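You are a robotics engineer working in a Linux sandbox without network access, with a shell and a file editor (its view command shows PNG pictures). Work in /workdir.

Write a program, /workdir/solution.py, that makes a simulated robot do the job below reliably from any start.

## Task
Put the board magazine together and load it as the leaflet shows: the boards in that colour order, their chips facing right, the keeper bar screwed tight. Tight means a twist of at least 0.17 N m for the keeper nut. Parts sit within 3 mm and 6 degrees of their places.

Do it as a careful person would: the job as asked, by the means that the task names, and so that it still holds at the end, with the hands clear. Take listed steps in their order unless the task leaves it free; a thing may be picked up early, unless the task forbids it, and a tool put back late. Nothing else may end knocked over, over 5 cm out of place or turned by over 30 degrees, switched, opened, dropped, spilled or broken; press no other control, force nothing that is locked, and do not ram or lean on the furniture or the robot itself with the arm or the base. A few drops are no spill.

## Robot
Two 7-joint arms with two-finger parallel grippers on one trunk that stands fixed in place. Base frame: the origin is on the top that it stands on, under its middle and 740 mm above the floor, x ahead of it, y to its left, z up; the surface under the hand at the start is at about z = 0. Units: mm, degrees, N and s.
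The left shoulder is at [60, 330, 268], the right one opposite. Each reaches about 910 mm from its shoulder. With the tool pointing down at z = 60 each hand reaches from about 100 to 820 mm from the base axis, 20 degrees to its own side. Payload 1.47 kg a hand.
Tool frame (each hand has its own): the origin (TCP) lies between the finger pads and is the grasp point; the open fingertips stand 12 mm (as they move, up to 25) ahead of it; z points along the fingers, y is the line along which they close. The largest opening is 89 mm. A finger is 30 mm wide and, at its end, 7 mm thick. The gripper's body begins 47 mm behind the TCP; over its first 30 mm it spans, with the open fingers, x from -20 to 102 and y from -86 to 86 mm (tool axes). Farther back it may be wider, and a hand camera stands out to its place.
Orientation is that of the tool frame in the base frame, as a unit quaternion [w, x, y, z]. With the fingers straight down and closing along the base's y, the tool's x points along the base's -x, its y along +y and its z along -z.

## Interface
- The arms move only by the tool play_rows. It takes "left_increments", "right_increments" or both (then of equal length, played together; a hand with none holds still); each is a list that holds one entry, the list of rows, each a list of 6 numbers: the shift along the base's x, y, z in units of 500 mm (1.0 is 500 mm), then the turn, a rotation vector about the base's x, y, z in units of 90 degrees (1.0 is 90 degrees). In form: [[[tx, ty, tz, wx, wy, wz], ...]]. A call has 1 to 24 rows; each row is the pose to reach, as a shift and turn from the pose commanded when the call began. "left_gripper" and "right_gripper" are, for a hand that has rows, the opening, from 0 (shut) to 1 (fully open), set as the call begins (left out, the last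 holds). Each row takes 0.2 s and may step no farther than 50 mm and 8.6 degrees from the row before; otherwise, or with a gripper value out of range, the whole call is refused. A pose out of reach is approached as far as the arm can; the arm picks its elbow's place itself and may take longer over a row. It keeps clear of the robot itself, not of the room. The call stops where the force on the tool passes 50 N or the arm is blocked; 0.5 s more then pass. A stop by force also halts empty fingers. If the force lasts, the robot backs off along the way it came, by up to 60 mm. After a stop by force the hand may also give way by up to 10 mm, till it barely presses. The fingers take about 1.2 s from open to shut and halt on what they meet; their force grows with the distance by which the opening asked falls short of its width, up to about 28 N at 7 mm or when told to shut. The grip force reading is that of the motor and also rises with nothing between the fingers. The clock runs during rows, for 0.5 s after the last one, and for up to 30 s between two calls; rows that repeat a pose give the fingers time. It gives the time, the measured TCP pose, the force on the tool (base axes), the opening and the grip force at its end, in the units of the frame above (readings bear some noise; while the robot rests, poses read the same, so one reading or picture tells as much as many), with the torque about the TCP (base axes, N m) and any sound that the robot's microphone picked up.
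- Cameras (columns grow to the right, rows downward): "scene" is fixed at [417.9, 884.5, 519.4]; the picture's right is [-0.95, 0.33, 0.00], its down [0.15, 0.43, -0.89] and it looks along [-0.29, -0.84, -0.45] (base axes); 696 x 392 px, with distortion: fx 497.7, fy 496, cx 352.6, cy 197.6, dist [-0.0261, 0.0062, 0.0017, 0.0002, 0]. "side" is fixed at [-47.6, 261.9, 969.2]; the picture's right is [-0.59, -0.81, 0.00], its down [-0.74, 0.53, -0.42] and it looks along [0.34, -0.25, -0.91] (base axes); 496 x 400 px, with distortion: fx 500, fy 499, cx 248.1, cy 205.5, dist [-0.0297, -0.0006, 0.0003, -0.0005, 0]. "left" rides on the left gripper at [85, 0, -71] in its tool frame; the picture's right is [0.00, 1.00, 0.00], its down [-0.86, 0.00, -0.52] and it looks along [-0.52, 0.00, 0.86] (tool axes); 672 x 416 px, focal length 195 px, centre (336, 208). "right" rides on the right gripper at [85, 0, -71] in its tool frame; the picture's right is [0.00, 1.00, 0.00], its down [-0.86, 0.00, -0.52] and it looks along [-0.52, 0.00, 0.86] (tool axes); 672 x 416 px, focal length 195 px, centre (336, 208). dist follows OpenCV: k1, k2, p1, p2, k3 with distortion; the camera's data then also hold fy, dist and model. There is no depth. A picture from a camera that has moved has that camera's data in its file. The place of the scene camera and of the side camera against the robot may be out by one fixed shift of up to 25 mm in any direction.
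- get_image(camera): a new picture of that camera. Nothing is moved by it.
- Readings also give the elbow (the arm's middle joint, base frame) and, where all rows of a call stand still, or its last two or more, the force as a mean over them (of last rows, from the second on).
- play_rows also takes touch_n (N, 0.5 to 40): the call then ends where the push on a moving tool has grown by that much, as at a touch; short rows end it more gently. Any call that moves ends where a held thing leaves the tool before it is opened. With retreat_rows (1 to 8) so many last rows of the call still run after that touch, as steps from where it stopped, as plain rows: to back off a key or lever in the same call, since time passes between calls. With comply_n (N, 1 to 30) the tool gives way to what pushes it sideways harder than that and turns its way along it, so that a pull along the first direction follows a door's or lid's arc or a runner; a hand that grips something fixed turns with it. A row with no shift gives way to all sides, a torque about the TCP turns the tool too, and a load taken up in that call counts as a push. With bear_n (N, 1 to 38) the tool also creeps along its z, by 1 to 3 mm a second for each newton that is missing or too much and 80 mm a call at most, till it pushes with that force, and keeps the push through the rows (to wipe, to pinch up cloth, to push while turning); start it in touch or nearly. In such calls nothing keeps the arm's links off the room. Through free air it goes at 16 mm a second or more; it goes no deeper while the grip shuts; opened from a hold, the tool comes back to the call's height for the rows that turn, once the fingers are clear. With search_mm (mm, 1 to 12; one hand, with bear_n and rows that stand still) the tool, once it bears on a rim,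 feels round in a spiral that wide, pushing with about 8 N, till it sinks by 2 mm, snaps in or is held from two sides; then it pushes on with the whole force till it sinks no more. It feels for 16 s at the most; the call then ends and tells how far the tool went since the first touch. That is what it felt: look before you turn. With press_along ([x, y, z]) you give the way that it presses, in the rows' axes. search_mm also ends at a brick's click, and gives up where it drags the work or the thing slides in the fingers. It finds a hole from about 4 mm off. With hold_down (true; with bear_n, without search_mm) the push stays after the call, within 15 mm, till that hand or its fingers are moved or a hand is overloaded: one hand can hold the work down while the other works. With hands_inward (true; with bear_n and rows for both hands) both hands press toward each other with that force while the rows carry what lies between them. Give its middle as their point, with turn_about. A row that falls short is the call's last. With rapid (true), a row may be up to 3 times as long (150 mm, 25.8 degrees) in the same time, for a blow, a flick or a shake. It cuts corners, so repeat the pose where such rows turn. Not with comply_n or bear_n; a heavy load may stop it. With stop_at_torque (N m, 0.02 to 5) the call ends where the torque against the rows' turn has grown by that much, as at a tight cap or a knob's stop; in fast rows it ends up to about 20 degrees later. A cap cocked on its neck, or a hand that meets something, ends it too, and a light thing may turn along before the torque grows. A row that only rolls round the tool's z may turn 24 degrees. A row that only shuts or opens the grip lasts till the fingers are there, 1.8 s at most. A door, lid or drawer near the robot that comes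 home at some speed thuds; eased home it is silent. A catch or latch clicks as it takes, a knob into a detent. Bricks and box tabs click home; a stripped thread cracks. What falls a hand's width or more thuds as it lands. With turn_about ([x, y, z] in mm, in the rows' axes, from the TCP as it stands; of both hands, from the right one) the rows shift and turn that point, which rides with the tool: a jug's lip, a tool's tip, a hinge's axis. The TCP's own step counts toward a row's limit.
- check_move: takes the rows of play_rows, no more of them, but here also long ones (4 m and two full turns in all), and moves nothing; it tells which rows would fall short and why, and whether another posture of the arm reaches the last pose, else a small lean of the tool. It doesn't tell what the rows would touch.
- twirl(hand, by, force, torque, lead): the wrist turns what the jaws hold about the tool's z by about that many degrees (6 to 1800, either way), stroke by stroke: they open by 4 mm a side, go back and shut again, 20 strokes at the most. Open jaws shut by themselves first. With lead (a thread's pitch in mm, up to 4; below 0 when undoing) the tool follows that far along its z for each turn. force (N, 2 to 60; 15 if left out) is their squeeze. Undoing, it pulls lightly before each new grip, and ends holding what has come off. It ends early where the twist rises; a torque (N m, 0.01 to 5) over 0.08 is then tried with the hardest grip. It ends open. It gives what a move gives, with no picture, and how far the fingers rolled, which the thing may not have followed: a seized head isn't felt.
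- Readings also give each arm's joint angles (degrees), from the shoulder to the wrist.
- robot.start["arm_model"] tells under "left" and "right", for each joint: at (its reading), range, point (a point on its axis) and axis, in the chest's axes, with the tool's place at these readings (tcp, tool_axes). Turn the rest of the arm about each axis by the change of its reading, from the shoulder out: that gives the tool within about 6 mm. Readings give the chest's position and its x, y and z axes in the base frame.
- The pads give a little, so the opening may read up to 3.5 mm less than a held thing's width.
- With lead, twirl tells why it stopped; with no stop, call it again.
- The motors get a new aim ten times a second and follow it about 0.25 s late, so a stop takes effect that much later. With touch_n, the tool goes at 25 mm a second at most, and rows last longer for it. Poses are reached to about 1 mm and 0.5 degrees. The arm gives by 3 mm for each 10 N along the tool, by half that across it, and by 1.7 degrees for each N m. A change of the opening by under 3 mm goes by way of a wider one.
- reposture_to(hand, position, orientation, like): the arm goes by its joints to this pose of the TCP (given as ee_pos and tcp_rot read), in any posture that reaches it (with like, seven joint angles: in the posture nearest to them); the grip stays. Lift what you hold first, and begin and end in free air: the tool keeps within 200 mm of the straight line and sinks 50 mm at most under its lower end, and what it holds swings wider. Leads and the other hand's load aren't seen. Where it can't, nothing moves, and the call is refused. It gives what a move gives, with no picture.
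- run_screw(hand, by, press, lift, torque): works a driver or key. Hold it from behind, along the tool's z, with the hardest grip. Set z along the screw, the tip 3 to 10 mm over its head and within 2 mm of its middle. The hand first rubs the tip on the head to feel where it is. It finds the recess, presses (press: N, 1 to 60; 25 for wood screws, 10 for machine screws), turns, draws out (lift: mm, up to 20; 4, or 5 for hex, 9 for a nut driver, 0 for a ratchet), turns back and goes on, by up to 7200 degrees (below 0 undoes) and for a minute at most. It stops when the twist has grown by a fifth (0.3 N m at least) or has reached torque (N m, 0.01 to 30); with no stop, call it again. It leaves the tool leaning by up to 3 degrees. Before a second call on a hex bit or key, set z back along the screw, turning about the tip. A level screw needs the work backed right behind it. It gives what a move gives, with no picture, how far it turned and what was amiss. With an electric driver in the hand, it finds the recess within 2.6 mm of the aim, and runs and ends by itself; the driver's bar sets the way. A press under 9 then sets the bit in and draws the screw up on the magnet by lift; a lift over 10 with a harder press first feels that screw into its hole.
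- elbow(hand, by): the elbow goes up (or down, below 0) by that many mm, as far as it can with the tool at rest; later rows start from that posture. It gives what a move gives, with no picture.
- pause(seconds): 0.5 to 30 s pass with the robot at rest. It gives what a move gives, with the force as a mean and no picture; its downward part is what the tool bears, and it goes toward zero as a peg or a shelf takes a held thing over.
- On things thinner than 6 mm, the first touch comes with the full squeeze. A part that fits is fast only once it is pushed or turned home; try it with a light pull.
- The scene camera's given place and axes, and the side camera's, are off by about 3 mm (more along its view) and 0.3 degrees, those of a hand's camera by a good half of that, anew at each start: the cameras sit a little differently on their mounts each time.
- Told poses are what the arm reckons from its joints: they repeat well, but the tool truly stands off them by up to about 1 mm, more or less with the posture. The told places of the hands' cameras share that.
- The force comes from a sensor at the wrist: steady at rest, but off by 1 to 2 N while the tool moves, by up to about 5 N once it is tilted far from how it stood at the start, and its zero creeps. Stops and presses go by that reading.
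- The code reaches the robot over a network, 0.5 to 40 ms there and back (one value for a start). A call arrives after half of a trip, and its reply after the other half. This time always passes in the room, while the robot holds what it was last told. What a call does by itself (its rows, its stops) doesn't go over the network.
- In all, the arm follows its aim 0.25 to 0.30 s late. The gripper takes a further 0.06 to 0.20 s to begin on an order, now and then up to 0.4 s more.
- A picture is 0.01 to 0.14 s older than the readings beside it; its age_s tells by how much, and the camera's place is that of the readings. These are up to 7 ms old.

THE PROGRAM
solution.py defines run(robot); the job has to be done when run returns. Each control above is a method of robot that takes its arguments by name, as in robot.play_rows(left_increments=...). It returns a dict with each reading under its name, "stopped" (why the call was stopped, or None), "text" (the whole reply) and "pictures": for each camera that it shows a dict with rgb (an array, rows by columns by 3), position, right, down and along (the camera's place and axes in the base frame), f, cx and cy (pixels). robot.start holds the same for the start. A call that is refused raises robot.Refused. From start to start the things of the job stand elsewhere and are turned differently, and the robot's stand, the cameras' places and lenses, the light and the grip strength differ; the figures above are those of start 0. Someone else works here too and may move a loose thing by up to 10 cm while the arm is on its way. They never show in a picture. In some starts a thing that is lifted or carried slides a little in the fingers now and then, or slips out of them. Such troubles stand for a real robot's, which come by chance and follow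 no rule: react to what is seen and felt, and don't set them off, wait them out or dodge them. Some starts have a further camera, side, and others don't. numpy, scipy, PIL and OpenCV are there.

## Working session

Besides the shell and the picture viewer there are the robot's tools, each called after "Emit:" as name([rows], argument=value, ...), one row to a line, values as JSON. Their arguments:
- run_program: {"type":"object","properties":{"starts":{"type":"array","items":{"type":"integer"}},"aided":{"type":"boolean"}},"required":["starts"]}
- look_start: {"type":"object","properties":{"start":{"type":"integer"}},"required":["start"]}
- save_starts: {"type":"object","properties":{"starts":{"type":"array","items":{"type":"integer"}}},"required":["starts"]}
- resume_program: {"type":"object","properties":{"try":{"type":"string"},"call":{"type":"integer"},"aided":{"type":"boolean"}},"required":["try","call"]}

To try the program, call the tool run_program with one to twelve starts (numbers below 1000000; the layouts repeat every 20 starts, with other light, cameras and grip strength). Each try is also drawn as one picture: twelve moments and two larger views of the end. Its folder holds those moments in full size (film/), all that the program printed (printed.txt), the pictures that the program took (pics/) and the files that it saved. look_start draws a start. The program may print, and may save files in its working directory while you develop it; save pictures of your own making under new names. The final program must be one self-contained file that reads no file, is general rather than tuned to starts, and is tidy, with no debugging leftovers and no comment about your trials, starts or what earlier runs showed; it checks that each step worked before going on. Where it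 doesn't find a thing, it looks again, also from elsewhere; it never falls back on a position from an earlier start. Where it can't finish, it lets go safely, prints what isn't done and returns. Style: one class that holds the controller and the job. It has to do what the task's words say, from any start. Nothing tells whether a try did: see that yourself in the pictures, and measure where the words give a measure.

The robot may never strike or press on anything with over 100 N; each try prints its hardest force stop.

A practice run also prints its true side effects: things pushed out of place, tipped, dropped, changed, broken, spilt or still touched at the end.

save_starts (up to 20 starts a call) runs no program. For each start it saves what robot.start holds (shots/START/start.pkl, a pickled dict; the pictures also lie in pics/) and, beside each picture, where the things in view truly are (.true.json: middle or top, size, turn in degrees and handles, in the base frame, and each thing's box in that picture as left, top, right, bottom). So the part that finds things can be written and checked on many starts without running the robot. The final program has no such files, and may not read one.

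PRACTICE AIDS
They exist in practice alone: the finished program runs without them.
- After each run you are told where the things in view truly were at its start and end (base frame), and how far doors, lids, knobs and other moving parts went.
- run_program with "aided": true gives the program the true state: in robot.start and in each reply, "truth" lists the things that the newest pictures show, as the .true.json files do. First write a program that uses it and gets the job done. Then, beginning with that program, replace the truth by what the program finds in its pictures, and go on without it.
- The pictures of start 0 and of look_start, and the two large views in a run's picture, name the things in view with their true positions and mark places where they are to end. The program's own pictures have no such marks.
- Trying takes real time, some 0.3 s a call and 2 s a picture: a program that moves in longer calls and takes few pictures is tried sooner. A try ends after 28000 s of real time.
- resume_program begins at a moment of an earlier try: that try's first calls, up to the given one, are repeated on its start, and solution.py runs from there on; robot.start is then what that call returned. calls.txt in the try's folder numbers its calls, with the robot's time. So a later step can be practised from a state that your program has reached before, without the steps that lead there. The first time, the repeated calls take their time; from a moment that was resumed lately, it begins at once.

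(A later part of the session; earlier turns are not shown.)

```bash
cd /workdir; cat > truth.py <<'E'
import json,glob,pickle
def truth(s):
    T={}
    for f in sorted(glob.glob(f'shots/{s}/pics/*.true.json')):
        for t in json.load(open(f))['things']:
            T[(t['name'],tuple(t['centre']))]=t
    return [T[k] for k in sorted(T)]
if __name__=='__main__':
    for s in range(20):
        st=pickle.load(open(f'shots/{s}/start.pkl','rb'))
        print('== start',s,list(st['pictures']),st['left_ee_pos'],st['right_ee_pos'],st['chest position'],st['arm_model']['left']['point'][0], st['pictures']['scene']['position'])
        for t in truth(s): print('   ',t['name'],t['centre'],t['size'],t['yaw'],t['tilt'],{k:v for k,v in t.items() if k not in('name','centre','size','yaw','tilt','box','foot_top_z')})
E
python3 truth.py
```

```text
== start 0 ['scene', 'right', 'left', 'side'] [452.0, 238.5, 263.0] [364.3, -143.3, 337.0] [-0.0, 0.2, 268.1] [60.0, 330.0, 0.0] [417.9 884.5 519.4]
    blue finished board [280.0, 396.0, 52.0] [72.0, 10.0, 88.0] 0.0 4 {}
    blue finished board [360.0, -164.0, 52.0] [72.0, 10.0, 88.0] 0.0 4 {}
    blue finished board [360.0, 316.0, 52.0] [72.0, 10.0, 88.0] 0.0 4 {}
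    board magazine leaflet [528.0, 108.0, 133.0] [420.0, 193.0, 265.0] -90.0 0 {}
    end plate [198.0, -105.0, 30.0] [104.0, 4.0, 44.0] -90.0 0 {}
    end plate [198.0, 345.0, 30.0] [104.0, 4.0, 44.0] -90.0 0 {}
    green finished board [280.0, -164.0, 52.0] [72.0, 10.0, 88.0] 0.0 4 {}
    green finished board [280.0, -84.0, 52.0] [72.0, 10.0, 88.0] 0.0 4 {}
    green finished board [360.0, 396.0, 52.0] [72.0, 10.0, 88.0] 0.0 4 {}
    grooved wall [366.0, 120.0, 44.0] [216.0, 7.0, 72.0] 90.0 3 {}
    grooved wall [394.0, 120.0, 44.0] [216.0, 7.0, 72.0] -90.0 3 {}
    keeper bar [322.0, 120.0, 20.0] [270.0, 22.0, 8.0] -90.0 0 {}
    keeper nut [55.0, 450.0, 7.0] [25.0, 24.0, 14.0] 145.0 0 {}
    keeper nut [100.0, -4.0, 7.0] [25.0, 24.0, 14.0] 68.0 0 {}
    red finished board [280.0, 316.0, 52.0] [72.0, 10.0, 88.0] 0.0 4 {}
    red finished board [360.0, -84.0, 52.0] [72.0, 10.0, 88.0] 0.0 4 {}
== start 1 ['scene', 'right', 'left', 'side'] [405.4, 223.3, 293.1] [425.7, -181.6, 274.7] [0.1, 0.1, 268.1] [60.0, 330.0, 0.0] [ 253.  -694.3  428.9]
    blue finished board [280.0, 396.0, 52.0] [72.0, 10.0, 88.0] 0.0 4 {}
    blue finished board [360.0, -164.0, 52.0] [72.0, 10.0, 88.0] 0.0 4 {}
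    blue finished board [360.0, 316.0, 52.0] [72.0, 10.0, 88.0] 0.0 4 {}
    board magazine leaflet [539.0, 98.0, 133.0] [420.0, 193.0, 265.0] -87.0 0 {}
    end plate [198.0, -105.0, 30.0] [104.0, 4.0, 44.0] -90.0 0 {}
    end plate [198.0, 345.0, 30.0] [104.0, 4.0, 44.0] -90.0 0 {}
    green finished board [280.0, -164.0, 52.0] [72.0, 10.0, 88.0] 0.0 4 {}
    green finished board [280.0, -84.0, 52.0] [72.0, 10.0, 88.0] 0.0 4 {}
    green finished board [360.0, 396.0, 52.0] [72.0, 10.0, 88.0] 0.0 4 {}
    grooved wall [366.0, 120.0, 44.0] [216.0, 7.0, 72.0] 90.0 3 {}
    grooved wall [394.0, 120.0, 44.0] [216.0, 7.0, 72.0] -90.0 3 {}
    keeper bar [322.0, 120.0, 20.0] [270.0, 22.0, 8.0] -90.0 0 {}
    keeper nut [34.0, 207.0, 7.0] [25.0, 24.0, 14.0] -114.0 0 {}
    keeper nut [152.0, -248.0, 7.0] [25.0, 24.0, 14.0] 1.0 0 {}
    red finished board [280.0, 316.0, 52.0] [72.0, 10.0, 88.0] 0.0 4 {}
    red finished board [360.0, -84.0, 52.0] [72.0, 10.0, 88.0] 0.0 4 {}
== start 2 ['scene', 'right', 'left', 'side'] [436.2, 155.1, 292.4] [402.7, -227.9, 285.7] [0.0, -0.0, 268.0] [60.0, 330.0, 0.0] [ 259.9 -749.2  498.7]
    blue finished board [280.0, 346.0, 52.0] [72.0, 10.0, 88.0] 0.0 4 {}
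    blue finished board [360.0, -214.0, 52.0] [72.0, 10.0, 88.0] 0.0 4 {}
    blue finished board [360.0, 266.0, 52.0] [72.0, 10.0, 88.0] 0.0 4 {}
    board magazine leaflet [550.0, 98.0, 133.0] [420.0, 193.0, 265.0] -93.0 0 {}
    end plate [198.0, -155.0, 30.0] [104.0, 4.0, 44.0] -90.0 0 {}
    end plate [198.0, 295.0, 30.0] [104.0, 4.0, 44.0] -90.0 0 {}
    green finished board [280.0, -214.0, 52.0] [72.0, 10.0, 88.0] 0.0 4 {}
    green finished board [280.0, -134.0, 52.0] [72.0, 10.0, 88.0] 0.0 4 {}
    green finished board [360.0, 346.0, 52.0] [72.0, 10.0, 88.0] 0.0 4 {}
    grooved wall [366.0, 70.0, 44.0] [216.0, 7.0, 72.0] 90.0 3 {}
    grooved wall [394.0, 70.0, 44.0] [216.0, 7.0, 72.0] -90.0 3 {}
    keeper bar [322.0, 70.0, 20.0] [270.0, 22.0, 8.0] -90.0 0 {}
    keeper nut [396.0, -268.0, 15.0] [25.0, 24.0, 14.0] -56.0 0 {}
    keeper nut [463.0, 398.0, 7.0] [25.0, 24.0, 14.0] 125.0 0 {}
    red finished board [280.0, 266.0, 52.0] [72.0, 10.0, 88.0] 0.0 4 {}
    red finished board [360.0, -134.0, 52.0] [72.0, 10.0, 88.0] 0.0 4 {}
== start 3 ['scene', 'right', 'left', 'side'] [387.7, 53.3, 331.2] [378.7, -266.4, 322.8] [0.0, 0.1, 268.2] [60.0, 330.0, 0.0] [ 45.2 838.  474.8]
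    blue finished board [280.0, 296.0, 52.0] [72.0, 10.0, 88.0] 0.0 4 {}
    blue finished board [360.0, -264.0, 52.0] [72.0, 10.0, 88.0] 0.0 4 {}
    blue finished board [360.0, 216.0, 52.0] [72.0, 10.0, 88.0] 0.0 4 {}
    board magazine leaflet [564.0, 51.0, 133.0] [420.0, 193.0, 265.0] -89.0 0 {}
    end plate [198.0, -205.0, 30.0] [104.0, 4.0, 44.0] -90.0 0 {}
    end plate [198.0, 245.0, 30.0] [104.0, 4.0, 44.0] -90.0 0 {}
    green finished board [280.0, -264.0, 52.0] [72.0, 10.0, 88.0] 0.0 4 {}
    green finished board [280.0, -184.0, 52.0] [72.0, 10.0, 88.0] 0.0 4 {}
    green finished board [360.0, 296.0, 52.0] [72.0, 10.0, 88.0] 0.0 4 {}
    grooved wall [366.0, 20.0, 44.0] [216.0, 7.0, 72.0] 90.0 3 {}
    grooved wall [394.0, 20.0, 44.0] [216.0, 7.0, 72.0] -90.0 3 {}
    keeper bar [322.0, 20.0, 20.0] [270.0, 22.0, 8.0] -90.0 0 {}
    keeper nut [346.0, 349.0, 15.0] [25.0, 24.0, 14.0] -52.0 0 {}
    keeper nut [459.0, -249.0, 7.0] [25.0, 24.0, 14.0] -135.0 0 {}
    red finished board [280.0, 216.0, 52.0] [72.0, 10.0, 88.0] 0.0 4 {}
    red finished board [360.0, -184.0, 52.0] [72.0, 10.0, 88.0] 0.0 4 {}
== start 4 ['scene', 'right', 'left', 'side'] [434.9, 158.7, 290.7] [460.2, -178.1, 264.8] [-0.1, 0.1, 268.1] [60.0, 330.0, 0.0] [506.3 929.3 346. ]
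    blue finished board [280.0, 396.0, 52.0] [72.0, 10.0, 88.0] 0.0 4 {}
    blue finished board [360.0, -164.0, 52.0] [72.0, 10.0, 88.0] 0.0 4 {}
    blue finished board [360.0, 316.0, 52.0] [72.0, 10.0, 88.0] 0.0 4 {}
    board magazine leaflet [542.0, 133.0, 133.0] [420.0, 193.0, 265.0] -94.0 0 {}
    end plate [198.0, -105.0, 30.0] [104.0, 4.0, 44.0] -90.0 0 {}
    end plate [198.0, 345.0, 30.0] [104.0, 4.0, 44.0] -90.0 0 {}
    green finished board [280.0, -164.0, 52.0] [72.0, 10.0, 88.0] 0.0 4 {}
    green finished board [280.0, -84.0, 52.0] [72.0, 10.0, 88.0] 0.0 4 {}
    green finished board [360.0, 396.0, 52.0] [72.0, 10.0, 88.0] 0.0 4 {}
    grooved wall [366.0, 120.0, 44.0] [216.0, 7.0, 72.0] 90.0 3 {}
    grooved wall [394.0, 120.0, 44.0] [216.0, 7.0, 72.0] -90.0 3 {}
    keeper bar [322.0, 120.0, 20.0] [270.0, 22.0, 8.0] -90.0 0 {}
    keeper nut [70.0, -218.0, 7.0] [25.0, 24.0, 14.0] -98.0 0 {}
    keeper nut [164.0, 488.0, 10.0] [25.0, 24.0, 14.0] 6.0 44 {}
    red finished board [280.0, 316.0, 52.0] [72.0, 10.0, 88.0] 0.0 4 {}
    red finished board [360.0, -84.0, 52.0] [72.0, 10.0, 88.0] 0.0 4 {}
== start 5 ['scene', 'right', 'left', 'side'] [376.8, 106.9, 311.4] [353.2, -169.0, 327.1] [0.1, 0.1, 268.1] [60.0, 330.0, 0.0] [ 157.1 -687.8  390.9]
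    blue finished board [330.0, 346.0, 52.0] [72.0, 10.0, 88.0] 0.0 4 {}
    blue finished board [410.0, -214.0, 52.0] [72.0, 10.0, 88.0] 0.0 4 {}
    blue finished board [410.0, 266.0, 52.0] [72.0, 10.0, 88.0] 0.0 4 {}
    end plate [248.0, -155.0, 30.0] [104.0, 4.0, 44.0] -90.0 0 {}
    end plate [248.0, 295.0, 30.0] [104.0, 4.0, 44.0] -90.0 0 {}
    green finished board [330.0, -214.0, 52.0] [72.0, 10.0, 88.0] 0.0 4 {}
    green finished board [330.0, -134.0, 52.0] [72.0, 10.0, 88.0] 0.0 4 {}
    green finished board [410.0, 346.0, 52.0] [72.0, 10.0, 88.0] 0.0 4 {}
    grooved wall [416.0, 70.0, 44.0] [216.0, 7.0, 72.0] 90.0 3 {}
    grooved wall [444.0, 70.0, 44.0] [216.0, 7.0, 72.0] -90.0 3 {}
    keeper bar [372.0, 70.0, 20.0] [270.0, 22.0, 8.0] -90.0 0 {}
    keeper nut [38.0, -127.0, 7.0] [25.0, 24.0, 14.0] -157.0 0 {}
    keeper nut [135.0, 59.0, 7.0] [25.0, 24.0, 14.0] -1.0 0 {}
    magazine base [284.0, 70.0, 72.0] [276.0, 112.0, 129.0] -90.0 0 {}
    red finished board [330.0, 266.0, 52.0] [72.0, 10.0, 88.0] 0.0 4 {}
    red finished board [410.0, -134.0, 52.0] [72.0, 10.0, 88.0] 0.0 4 {}
== start 6 ['scene', 'right', 'left', 'side'] [385.7, 66.1, 282.7] [382.6, -258.8, 312.7] [0.2, -0.1, 268.1] [60.0, 330.0, 0.0] [554.4 763.8 382.4]
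    beige kit board [340.0, 20.0, 10.0] [720.0, 250.0, 20.0] -90.0 0 {}
    blue finished board [330.0, 296.0, 52.0] [72.0, 10.0, 88.0] 0.0 4 {}
    blue finished board [410.0, -264.0, 52.0] [72.0, 10.0, 88.0] 0.0 4 {}
    blue finished board [410.0, 216.0, 52.0] [72.0, 10.0, 88.0] 0.0 4 {}
    end plate [248.0, -205.0, 30.0] [104.0, 4.0, 44.0] -90.0 0 {}
    end plate [248.0, 245.0, 30.0] [104.0, 4.0, 44.0] -90.0 0 {}
    green finished board [330.0, -264.0, 52.0] [72.0, 10.0, 88.0] 0.0 4 {}
    green finished board [330.0, -184.0, 52.0] [72.0, 10.0, 88.0] 0.0 4 {}
    green finished board [410.0, 296.0, 52.0] [72.0, 10.0, 88.0] 0.0 4 {}
    grooved wall [416.0, 20.0, 44.0] [216.0, 7.0, 72.0] 90.0 3 {}
    grooved wall [444.0, 20.0, 44.0] [216.0, 7.0, 72.0] -90.0 3 {}
    keeper bar [372.0, 20.0, 20.0] [270.0, 22.0, 8.0] -90.0 0 {}
    keeper nut [174.0, -312.0, 7.0] [25.0, 24.0, 14.0] 143.0 0 {}
    keeper nut [533.0, 275.0, 7.0] [25.0, 24.0, 14.0] 158.0 0 {}
    red finished board [330.0, 216.0, 52.0] [72.0, 10.0, 88.0] 0.0 4 {}
    red finished board [410.0, -184.0, 52.0] [72.0, 10.0, 88.0] 0.0 4 {}
== start 7 ['scene', 'right', 'left', 'side'] [388.5, 250.2, 332.4] [380.1, -92.6, 312.7] [-0.1, 0.1, 268.0] [60.0, 330.0, 0.0] [ 507.9 1227.6  660.7]
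    blue finished board [280.0, 446.0, 52.0] [72.0, 10.0, 88.0] 0.0 4 {}
    blue finished board [360.0, -114.0, 52.0] [72.0, 10.0, 88.0] 0.0 4 {}
    blue finished board [360.0, 366.0, 52.0] [72.0, 10.0, 88.0] 0.0 4 {}
    board magazine leaflet [551.0, 133.0, 133.0] [420.0, 193.0, 265.0] -93.0 0 {}
    end plate [198.0, -55.0, 30.0] [104.0, 4.0, 44.0] -90.0 0 {}
    end plate [198.0, 395.0, 30.0] [104.0, 4.0, 44.0] -90.0 0 {}
    green finished board [280.0, -114.0, 52.0] [72.0, 10.0, 88.0] 0.0 4 {}
    green finished board [280.0, -34.0, 52.0] [72.0, 10.0, 88.0] 0.0 4 {}
    green finished board [360.0, 446.0, 52.0] [72.0, 10.0, 88.0] 0.0 4 {}
    grooved wall [366.0, 170.0, 44.0] [216.0, 7.0, 72.0] 90.0 3 {}
    grooved wall [394.0, 170.0, 44.0] [216.0, 7.0, 72.0] -90.0 3 {}
    keeper bar [322.0, 170.0, 20.0] [270.0, 22.0, 8.0] -90.0 0 {}
    keeper nut [79.0, -234.0, 7.0] [25.0, 24.0, 14.0] -135.0 0 {}
    keeper nut [235.0, 512.0, 15.0] [25.0, 24.0, 14.0] -152.0 0 {}
    red finished board [280.0, 366.0, 52.0] [72.0, 10.0, 88.0] 0.0 4 {}
    red finished board [360.0, -34.0, 52.0] [72.0, 10.0, 88.0] 0.0 4 {}
== start 8 ['scene', 'right', 'left', 'side'] [357.2, 160.8, 341.8] [363.6, -145.6, 334.0] [0.0, -0.0, 268.1] [60.0, 330.0, 0.0] [ 239.5 1286.8  638.8]
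    blue finished board [280.0, 396.0, 52.0] [72.0, 10.0, 88.0] 0.0 4 {}
    blue finished board [360.0, -164.0, 52.0] [72.0, 10.0, 88.0] 0.0 4 {}
    blue finished board [360.0, 316.0, 52.0] [72.0, 10.0, 88.0] 0.0 4 {}
    board magazine leaflet [552.0, 83.0, 133.0] [420.0, 193.0, 265.0] -88.0 0 {}
    end plate [198.0, -105.0, 30.0] [104.0, 4.0, 44.0] -90.0 0 {}
    end plate [198.0, 345.0, 30.0] [104.0, 4.0, 44.0] -90.0 0 {}
    green finished board [280.0, -164.0, 52.0] [72.0, 10.0, 88.0] 0.0 4 {}
    green finished board [280.0, -84.0, 52.0] [72.0, 10.0, 88.0] 0.0 4 {}
    green finished board [360.0, 396.0, 52.0] [72.0, 10.0, 88.0] 0.0 4 {}
    grooved wall [366.0, 120.0, 44.0] [216.0, 7.0, 72.0] 90.0 3 {}
    grooved wall [394.0, 120.0, 44.0] [216.0, 7.0, 72.0] -90.0 3 {}
    keeper bar [322.0, 120.0, 20.0] [270.0, 22.0, 8.0] -90.0 0 {}
    keeper nut [151.0, -66.0, 7.0] [25.0, 24.0, 14.0] -158.0 0 {}
    keeper nut [282.0, 524.0, 7.0] [25.0, 24.0, 14.0] 108.0 0 {}
    red finished board [280.0, 316.0, 52.0] [72.0, 10.0, 88.0] 0.0 4 {}
    red finished board [360.0, -84.0, 52.0] [72.0, 10.0, 88.0] 0.0 4 {}
== start 9 ['scene', 'right', 'left', 'side'] [427.9, 176.4, 259.0] [438.7, -147.7, 258.3] [0.0, 0.0, 267.9] [60.0, 330.0, 0.0] [228.5 843.3 400.7]
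    blue finished board [280.0, 396.0, 52.0] [72.0, 10.0, 88.0] 0.0 4 {}
    blue finished board [360.0, -164.0, 52.0] [72.0, 10.0, 88.0] 0.0 4 {}
    blue finished board [360.0, 316.0, 52.0] [72.0, 10.0, 88.0] 0.0 4 {}
    board magazine leaflet [543.0, 64.0, 133.0] [420.0, 193.0, 265.0] -94.0 0 {}
    end plate [198.0, -105.0, 30.0] [104.0, 4.0, 44.0] -90.0 0 {}
    end plate [198.0, 345.0, 30.0] [104.0, 4.0, 44.0] -90.0 0 {}
    green finished board [280.0, -164.0, 52.0] [72.0, 10.0, 88.0] 0.0 4 {}
    green finished board [280.0, -84.0, 52.0] [72.0, 10.0, 88.0] 0.0 4 {}
    green finished board [360.0, 396.0, 52.0] [72.0, 10.0, 88.0] 0.0 4 {}
    grooved wall [366.0, 120.0, 44.0] [216.0, 7.0, 72.0] 90.0 3 {}
    grooved wall [394.0, 120.0, 44.0] [216.0, 7.0, 72.0] -90.0 3 {}
    keeper bar [322.0, 120.0, 20.0] [270.0, 22.0, 8.0] -90.0 0 {}
    keeper nut [121.0, 199.0, 7.0] [25.0, 24.0, 14.0] -35.0 0 {}
    keeper nut [176.0, -234.0, 15.0] [25.0, 24.0, 14.0] -153.0 0 {}
    red finished board [280.0, 316.0, 52.0] [72.0, 10.0, 88.0] 0.0 4 {}
    red finished board [360.0, -84.0, 52.0] [72.0, 10.0, 88.0] 0.0 4 {}
== start 10 ['scene', 'right', 'left', 'side'] [408.5, 217.7, 269.0] [410.1, -214.7, 259.8] [-0.2, 0.1, 268.1] [60.0, 330.0, 0.0] [ 87.2 889.9 475.9]
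    blue finished board [280.0, 396.0, 52.0] [72.0, 10.0, 88.0] 0.0 4 {}
    blue finished board [360.0, -164.0, 52.0] [72.0, 10.0, 88.0] 0.0 4 {}
    blue finished board [360.0, 316.0, 52.0] [72.0, 10.0, 88.0] 0.0 4 {}
    board magazine leaflet [558.0, 191.0, 133.0] [420.0, 193.0, 265.0] -92.0 0 {}
    end plate [198.0, -105.0, 30.0] [104.0, 4.0, 44.0] -90.0 0 {}
    end plate [198.0, 345.0, 30.0] [104.0, 4.0, 44.0] -90.0 0 {}
    green finished board [280.0, -164.0, 52.0] [72.0, 10.0, 88.0] 0.0 4 {}
    green finished board [280.0, -84.0, 52.0] [72.0, 10.0, 88.0] 0.0 4 {}
    green finished board [360.0, 396.0, 52.0] [72.0, 10.0, 88.0] 0.0 4 {}
    grooved wall [366.0, 120.0, 44.0] [216.0, 7.0, 72.0] 90.0 3 {}
    grooved wall [394.0, 120.0, 44.0] [216.0, 7.0, 72.0] -90.0 3 {}
    keeper bar [322.0, 120.0, 20.0] [270.0, 22.0, 8.0] -90.0 0 {}
    keeper nut [382.0, 442.0, 15.0] [25.0, 24.0, 14.0] 123.0 0 {}
    keeper nut [403.0, -27.0, 15.0] [25.0, 24.0, 14.0] 59.0 0 {}
    red finished board [280.0, 316.0, 52.0] [72.0, 10.0, 88.0] 0.0 4 {}
    red finished board [360.0, -84.0, 52.0] [72.0, 10.0, 88.0] 0.0 4 {}
== start 11 ['scene', 'right', 'left', 'side'] [360.5, 155.3, 344.7] [412.5, -211.7, 291.9] [0.1, -0.2, 268.0] [60.0, 330.0, 0.0] [125.  869.  470.5]
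    blue finished board [330.0, 396.0, 52.0] [72.0, 10.0, 88.0] 0.0 4 {}
    blue finished board [410.0, -164.0, 52.0] [72.0, 10.0, 88.0] 0.0 4 {}
    blue finished board [410.0, 316.0, 52.0] [72.0, 10.0, 88.0] 0.0 4 {}
    end plate [248.0, -105.0, 30.0] [104.0, 4.0, 44.0] -90.0 0 {}
    end plate [248.0, 345.0, 30.0] [104.0, 4.0, 44.0] -90.0 0 {}
    green finished board [330.0, -164.0, 52.0] [72.0, 10.0, 88.0] 0.0 4 {}
    green finished board [330.0, -84.0, 52.0] [72.0, 10.0, 88.0] 0.0 4 {}
    green finished board [410.0, 396.0, 52.0] [72.0, 10.0, 88.0] 0.0 4 {}
    grooved wall [416.0, 120.0, 44.0] [216.0, 7.0, 72.0] 90.0 3 {}
    grooved wall [444.0, 120.0, 44.0] [216.0, 7.0, 72.0] -90.0 3 {}
    keeper bar [372.0, 120.0, 20.0] [270.0, 22.0, 8.0] -90.0 0 {}
    keeper nut [176.0, -14.0, 7.0] [25.0, 24.0, 14.0] -128.0 0 {}
    keeper nut [553.0, 373.0, 7.0] [25.0, 24.0, 14.0] 87.0 0 {}
    magazine base [284.0, 120.0, 72.0] [276.0, 112.0, 129.0] -90.0 0 {}
    red finished board [330.0, 316.0, 52.0] [72.0, 10.0, 88.0] 0.0 4 {}
    red finished board [410.0, -84.0, 52.0] [72.0, 10.0, 88.0] 0.0 4 {}
== start 12 ['scene', 'right', 'left', 'side'] [369.4, 132.2, 324.3] [435.9, -250.2, 291.6] [-0.1, 0.0, 268.0] [60.0, 330.0, 0.0] [ 228.4 -744.2  341.3]
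    blue finished board [280.0, 346.0, 52.0] [72.0, 10.0, 88.0] 0.0 4 {}
    blue finished board [360.0, -214.0, 52.0] [72.0, 10.0, 88.0] 0.0 4 {}
    blue finished board [360.0, 266.0, 52.0] [72.0, 10.0, 88.0] 0.0 4 {}
    board magazine leaflet [553.0, 48.0, 133.0] [420.0, 193.0, 265.0] -90.0 0 {}
    end plate [198.0, -155.0, 30.0] [104.0, 4.0, 44.0] -90.0 0 {}
    end plate [198.0, 295.0, 30.0] [104.0, 4.0, 44.0] -90.0 0 {}
    green finished board [280.0, -214.0, 52.0] [72.0, 10.0, 88.0] 0.0 4 {}
    green finished board [280.0, -134.0, 52.0] [72.0, 10.0, 88.0] 0.0 4 {}
    green finished board [360.0, 346.0, 52.0] [72.0, 10.0, 88.0] 0.0 4 {}
    grooved wall [366.0, 70.0, 44.0] [216.0, 7.0, 72.0] 90.0 3 {}
    grooved wall [394.0, 70.0, 44.0] [216.0, 7.0, 72.0] -90.0 3 {}
    keeper bar [322.0, 70.0, 20.0] [270.0, 22.0, 8.0] -90.0 0 {}
    keeper nut [180.0, 464.0, 7.0] [25.0, 24.0, 14.0] -67.0 0 {}
    keeper nut [218.0, -278.0, 15.0] [25.0, 24.0, 14.0] 87.0 0 {}
    red finished board [280.0, 266.0, 52.0] [72.0, 10.0, 88.0] 0.0 4 {}
    red finished board [360.0, -134.0, 52.0] [72.0, 10.0, 88.0] 0.0 4 {}
== start 13 ['scene', 'right', 'left', 'side'] [417.1, 200.3, 266.3] [427.6, -177.0, 278.3] [0.2, -0.1, 268.0] [60.0, 330.0, 0.0] [172.2 873.1 533. ]
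    blue finished board [280.0, 396.0, 52.0] [72.0, 10.0, 88.0] 0.0 4 {}
    blue finished board [360.0, -164.0, 52.0] [72.0, 10.0, 88.0] 0.0 4 {}
    blue finished board [360.0, 316.0, 52.0] [72.0, 10.0, 88.0] 0.0 4 {}
    board magazine leaflet [555.0, 61.0, 133.0] [420.0, 193.0, 265.0] -87.0 0 {}
    end plate [198.0, -105.0, 30.0] [104.0, 4.0, 44.0] -90.0 0 {}
    end plate [198.0, 345.0, 30.0] [104.0, 4.0, 44.0] -90.0 0 {}
    green finished board [280.0, -164.0, 52.0] [72.0, 10.0, 88.0] 0.0 4 {}
    green finished board [280.0, -84.0, 52.0] [72.0, 10.0, 88.0] 0.0 4 {}
    green finished board [360.0, 396.0, 52.0] [72.0, 10.0, 88.0] 0.0 4 {}
    grooved wall [366.0, 120.0, 44.0] [216.0, 7.0, 72.0] 90.0 3 {}
    grooved wall [394.0, 120.0, 44.0] [216.0, 7.0, 72.0] -90.0 3 {}
    keeper bar [322.0, 120.0, 20.0] [270.0, 22.0, 8.0] -90.0 0 {}
    keeper nut [150.0, 461.0, 7.0] [25.0, 24.0, 14.0] 84.0 0 {}
    keeper nut [214.0, -296.0, 7.0] [25.0, 24.0, 14.0] -152.0 0 {}
    red finished board [280.0, 316.0, 52.0] [72.0, 10.0, 88.0] 0.0 4 {}
    red finished board [360.0, -84.0, 52.0] [72.0, 10.0, 88.0] 0.0 4 {}
== start 14 ['scene', 'right', 'left', 'side'] [429.5, 173.1, 263.2] [373.3, -118.1, 320.7] [0.1, 0.2, 268.2] [60.0, 330.0, 0.0] [150.5 902.1 448.8]
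    blue finished board [280.0, 396.0, 52.0] [72.0, 10.0, 88.0] 0.0 4 {}
    blue finished board [360.0, -164.0, 52.0] [72.0, 10.0, 88.0] 0.0 4 {}
    blue finished board [360.0, 316.0, 52.0] [72.0, 10.0, 88.0] 0.0 4 {}
    board magazine leaflet [540.0, 69.0, 133.0] [420.0, 193.0, 265.0] -89.0 0 {}
    end plate [198.0, -105.0, 30.0] [104.0, 4.0, 44.0] -90.0 0 {}
    end plate [198.0, 345.0, 30.0] [104.0, 4.0, 44.0] -90.0 0 {}
    green finished board [280.0, -164.0, 52.0] [72.0, 10.0, 88.0] 0.0 4 {}
    green finished board [280.0, -84.0, 52.0] [72.0, 10.0, 88.0] 0.0 4 {}
    green finished board [360.0, 396.0, 52.0] [72.0, 10.0, 88.0] 0.0 4 {}
    grooved wall [366.0, 120.0, 44.0] [216.0, 7.0, 72.0] 90.0 3 {}
    grooved wall [394.0, 120.0, 44.0] [216.0, 7.0, 72.0] -90.0 3 {}
    keeper bar [322.0, 120.0, 20.0] [270.0, 22.0, 8.0] -90.0 0 {}
    keeper nut [155.0, -243.0, 8.0] [25.0, 24.0, 14.0] 120.0 11 {}
    keeper nut [243.0, 463.0, 15.0] [25.0, 24.0, 14.0] 36.0 0 {}
    red finished board [280.0, 316.0, 52.0] [72.0, 10.0, 88.0] 0.0 4 {}
    red finished board [360.0, -84.0, 52.0] [72.0, 10.0, 88.0] 0.0 4 {}
== start 15 ['scene', 'right', 'left', 'side'] [447.7, 218.0, 318.5] [353.3, -168.5, 336.6] [-0.1, -0.1, 268.0] [60.0, 330.0, 0.0] [313.9 837.1 449.9]
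    blue finished board [280.0, 396.0, 52.0] [72.0, 10.0, 88.0] 0.0 4 {}
    blue finished board [360.0, -164.0, 52.0] [72.0, 10.0, 88.0] 0.0 4 {}
    blue finished board [360.0, 316.0, 52.0] [72.0, 10.0, 88.0] 0.0 4 {}
    board magazine leaflet [546.0, 130.0, 133.0] [420.0, 193.0, 265.0] -87.0 0 {}
    end plate [198.0, -105.0, 30.0] [104.0, 4.0, 44.0] -90.0 0 {}
    end plate [198.0, 345.0, 30.0] [104.0, 4.0, 44.0] -90.0 0 {}
    green finished board [280.0, -164.0, 52.0] [72.0, 10.0, 88.0] 0.0 4 {}
    green finished board [280.0, -84.0, 52.0] [72.0, 10.0, 88.0] 0.0 4 {}
    green finished board [360.0, 396.0, 52.0] [72.0, 10.0, 88.0] 0.0 4 {}
    grooved wall [366.0, 120.0, 44.0] [216.0, 7.0, 72.0] 90.0 3 {}
    grooved wall [394.0, 120.0, 44.0] [216.0, 7.0, 72.0] -90.0 3 {}
    keeper bar [322.0, 120.0, 20.0] [270.0, 22.0, 8.0] -90.0 0 {}
    keeper nut [320.0, -248.0, 10.0] [25.0, 24.0, 14.0] 132.0 45 {}
    keeper nut [408.0, 281.0, 15.0] [25.0, 24.0, 14.0] 100.0 0 {}
    red finished board [280.0, 316.0, 52.0] [72.0, 10.0, 88.0] 0.0 4 {}
    red finished board [360.0, -84.0, 52.0] [72.0, 10.0, 88.0] 0.0 4 {}
== start 16 ['scene', 'right', 'left', 'side'] [389.7, 249.6, 305.8] [378.0, -103.0, 316.8] [0.0, -0.1, 267.9] [60.0, 330.0, 0.0] [ 44.5 851.9 498.2]
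    beige kit board [340.0, 170.0, 10.0] [720.0, 250.0, 20.0] -90.0 0 {}
    blue finished board [330.0, 446.0, 52.0] [72.0, 10.0, 88.0] 0.0 4 {}
    blue finished board [410.0, -114.0, 52.0] [72.0, 10.0, 88.0] 0.0 4 {}
    blue finished board [410.0, 366.0, 52.0] [72.0, 10.0, 88.0] 0.0 4 {}
    end plate [248.0, -55.0, 30.0] [104.0, 4.0, 44.0] -90.0 0 {}
    end plate [248.0, 395.0, 30.0] [104.0, 4.0, 44.0] -90.0 0 {}
    green finished board [330.0, -114.0, 52.0] [72.0, 10.0, 88.0] 0.0 4 {}
    green finished board [330.0, -34.0, 52.0] [72.0, 10.0, 88.0] 0.0 4 {}
    green finished board [410.0, 446.0, 52.0] [72.0, 10.0, 88.0] 0.0 4 {}
    grooved wall [416.0, 170.0, 44.0] [216.0, 7.0, 72.0] 90.0 3 {}
    grooved wall [444.0, 170.0, 44.0] [216.0, 7.0, 72.0] -90.0 3 {}
    keeper bar [372.0, 170.0, 20.0] [270.0, 22.0, 8.0] -90.0 0 {}
    keeper nut [93.0, 87.0, 7.0] [25.0, 24.0, 14.0] 150.0 0 {}
    keeper nut [218.0, 442.0, 15.0] [25.0, 24.0, 14.0] 86.0 0 {}
    red finished board [330.0, 366.0, 52.0] [72.0, 10.0, 88.0] 0.0 4 {}
    red finished board [410.0, -34.0, 52.0] [72.0, 10.0, 88.0] 0.0 4 {}
== start 17 ['scene', 'right', 'left', 'side'] [374.7, 271.5, 360.3] [375.7, -109.1, 297.5] [-0.1, 0.1, 268.0] [60.0, 330.0, 0.0] [ 205.8 -616.4  340.7]
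    blue finished board [330.0, 446.0, 52.0] [72.0, 10.0, 88.0] 0.0 4 {}
    blue finished board [410.0, -114.0, 52.0] [72.0, 10.0, 88.0] 0.0 4 {}
    blue finished board [410.0, 366.0, 52.0] [72.0, 10.0, 88.0] 0.0 4 {}
    end plate [248.0, -55.0, 30.0] [104.0, 4.0, 44.0] -90.0 0 {}
    end plate [248.0, 395.0, 30.0] [104.0, 4.0, 44.0] -90.0 0 {}
    green finished board [330.0, -114.0, 52.0] [72.0, 10.0, 88.0] 0.0 4 {}
    green finished board [330.0, -34.0, 52.0] [72.0, 10.0, 88.0] 0.0 4 {}
    green finished board [410.0, 446.0, 52.0] [72.0, 10.0, 88.0] 0.0 4 {}
    grooved wall [416.0, 170.0, 44.0] [216.0, 7.0, 72.0] 90.0 3 {}
    grooved wall [444.0, 170.0, 44.0] [216.0, 7.0, 72.0] -90.0 3 {}
    keeper bar [372.0, 170.0, 20.0] [270.0, 22.0, 8.0] -90.0 0 {}
    keeper nut [106.0, 83.0, 7.0] [25.0, 24.0, 14.0] -20.0 0 {}
    keeper nut [147.0, 451.0, 7.0] [25.0, 24.0, 14.0] 105.0 0 {}
    magazine base [284.0, 170.0, 72.0] [276.0, 112.0, 129.0] -90.0 0 {}
    red finished board [330.0, 366.0, 52.0] [72.0, 10.0, 88.0] 0.0 4 {}
    red finished board [410.0, -34.0, 52.0] [72.0, 10.0, 88.0] 0.0 4 {}
== start 18 ['scene', 'right', 'left', 'side'] [360.6, 152.3, 340.1] [373.3, -118.8, 354.4] [-0.3, 0.0, 268.0] [60.0, 330.0, 0.0] [ 337.2 -955.9  617.1]
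    blue finished board [280.0, 396.0, 52.0] [72.0, 10.0, 88.0] 0.0 4 {}
    blue finished board [360.0, -164.0, 52.0] [72.0, 10.0, 88.0] 0.0 4 {}
    blue finished board [360.0, 316.0, 52.0] [72.0, 10.0, 88.0] 0.0 4 {}
    board magazine leaflet [556.0, 155.0, 133.0] [420.0, 193.0, 265.0] -87.0 0 {}
    end plate [198.0, -105.0, 30.0] [104.0, 4.0, 44.0] -90.0 0 {}
    end plate [198.0, 345.0, 30.0] [104.0, 4.0, 44.0] -90.0 0 {}
    green finished board [280.0, -164.0, 52.0] [72.0, 10.0, 88.0] 0.0 4 {}
    green finished board [280.0, -84.0, 52.0] [72.0, 10.0, 88.0] 0.0 4 {}
    green finished board [360.0, 396.0, 52.0] [72.0, 10.0, 88.0] 0.0 4 {}
    grooved wall [366.0, 120.0, 44.0] [216.0, 7.0, 72.0] 90.0 3 {}
    grooved wall [394.0, 120.0, 44.0] [216.0, 7.0, 72.0] -90.0 3 {}
    keeper bar [322.0, 120.0, 20.0] [270.0, 22.0, 8.0] -90.0 0 {}
    keeper nut [97.0, 195.0, 7.0] [25.0, 24.0, 14.0] -152.0 0 {}
    keeper nut [265.0, -207.0, 15.0] [25.0, 24.0, 14.0] 37.0 0 {}
    red finished board [280.0, 316.0, 52.0] [72.0, 10.0, 88.0] 0.0 4 {}
    red finished board [360.0, -84.0, 52.0] [72.0, 10.0, 88.0] 0.0 4 {}
== start 19 ['scene', 'right', 'left', 'side'] [418.6, 196.2, 253.2] [365.0, -142.4, 320.6] [0.0, -0.0, 268.1] [60.0, 330.0, 0.0] [ 276.  -761.6  319.3]
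    blue finished board [280.0, 396.0, 52.0] [72.0, 10.0, 88.0] 0.0 4 {}
    blue finished board [360.0, -164.0, 52.0] [72.0, 10.0, 88.0] 0.0 4 {}
    blue finished board [360.0, 316.0, 52.0] [72.0, 10.0, 88.0] 0.0 4 {}
    board magazine leaflet [550.0, 85.0, 133.0] [420.0, 193.0, 265.0] -90.0 0 {}
    end plate [198.0, -105.0, 30.0] [104.0, 4.0, 44.0] -90.0 0 {}
    end plate [198.0, 345.0, 30.0] [104.0, 4.0, 44.0] -90.0 0 {}
    green finished board [280.0, -164.0, 52.0] [72.0, 10.0, 88.0] 0.0 4 {}
    green finished board [280.0, -84.0, 52.0] [72.0, 10.0, 88.0] 0.0 4 {}
    green finished board [360.0, 396.0, 52.0] [72.0, 10.0, 88.0] 0.0 4 {}
    grooved wall [366.0, 120.0, 44.0] [216.0, 7.0, 72.0] 90.0 3 {}
    grooved wall [394.0, 120.0, 44.0] [216.0, 7.0, 72.0] -90.0 3 {}
    keeper bar [322.0, 120.0, 20.0] [270.0, 22.0, 8.0] -90.0 0 {}
    keeper nut [262.0, 534.0, 7.0] [25.0, 24.0, 14.0] -137.0 0 {}
    keeper nut [278.0, -290.0, 7.0] [25.0, 24.0, 14.0] -41.0 0 {}
    red finished board [280.0, 316.0, 52.0] [72.0, 10.0, 88.0] 0.0 4 {}
    red finished board [360.0, -84.0, 52.0] [72.0, 10.0, 88.0] 0.0 4 {}
```

```bash
cd /workdir; mkdir -p v; cat > mont.py <<'E'
import sys,cv2,numpy as np
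def mont(files,cols,out,scale=1.0):
    ims=[cv2.imread(f) for f in files]
    ims=[cv2.resize(i,None,fx=scale,fy=scale,interpolation=cv2.INTER_CUBIC if scale>1 else cv2.INTER_AREA) for i in ims]
    h=max(i.shape[0] for i in ims);w=max(i.shape[1] for i in ims)
    rows=(len(ims)+cols-1)//cols
    M=np.zeros((rows*h,cols*w,3),np.uint8)
    for k,i in enumerate(ims):
        M[k//cols*h:k//cols*h+i.shape[0],k%cols*w:k%cols*w+i.shape[1]]=i
    cv2.imwrite(out,M)
if __name__=='__main__':
    mont(sys.argv[4:],int(sys.argv[2]),sys.argv[1],float(sys.argv[3]))
E
python3 mont.py v/a.png 2 1.4 shots/0/pics/000_{scene,side,left,right}.png
python3 mont.py v/b.png 2 1.4 shots/5/pics/000_{scene,side,left,right}.png
```

```text
(no output)
```

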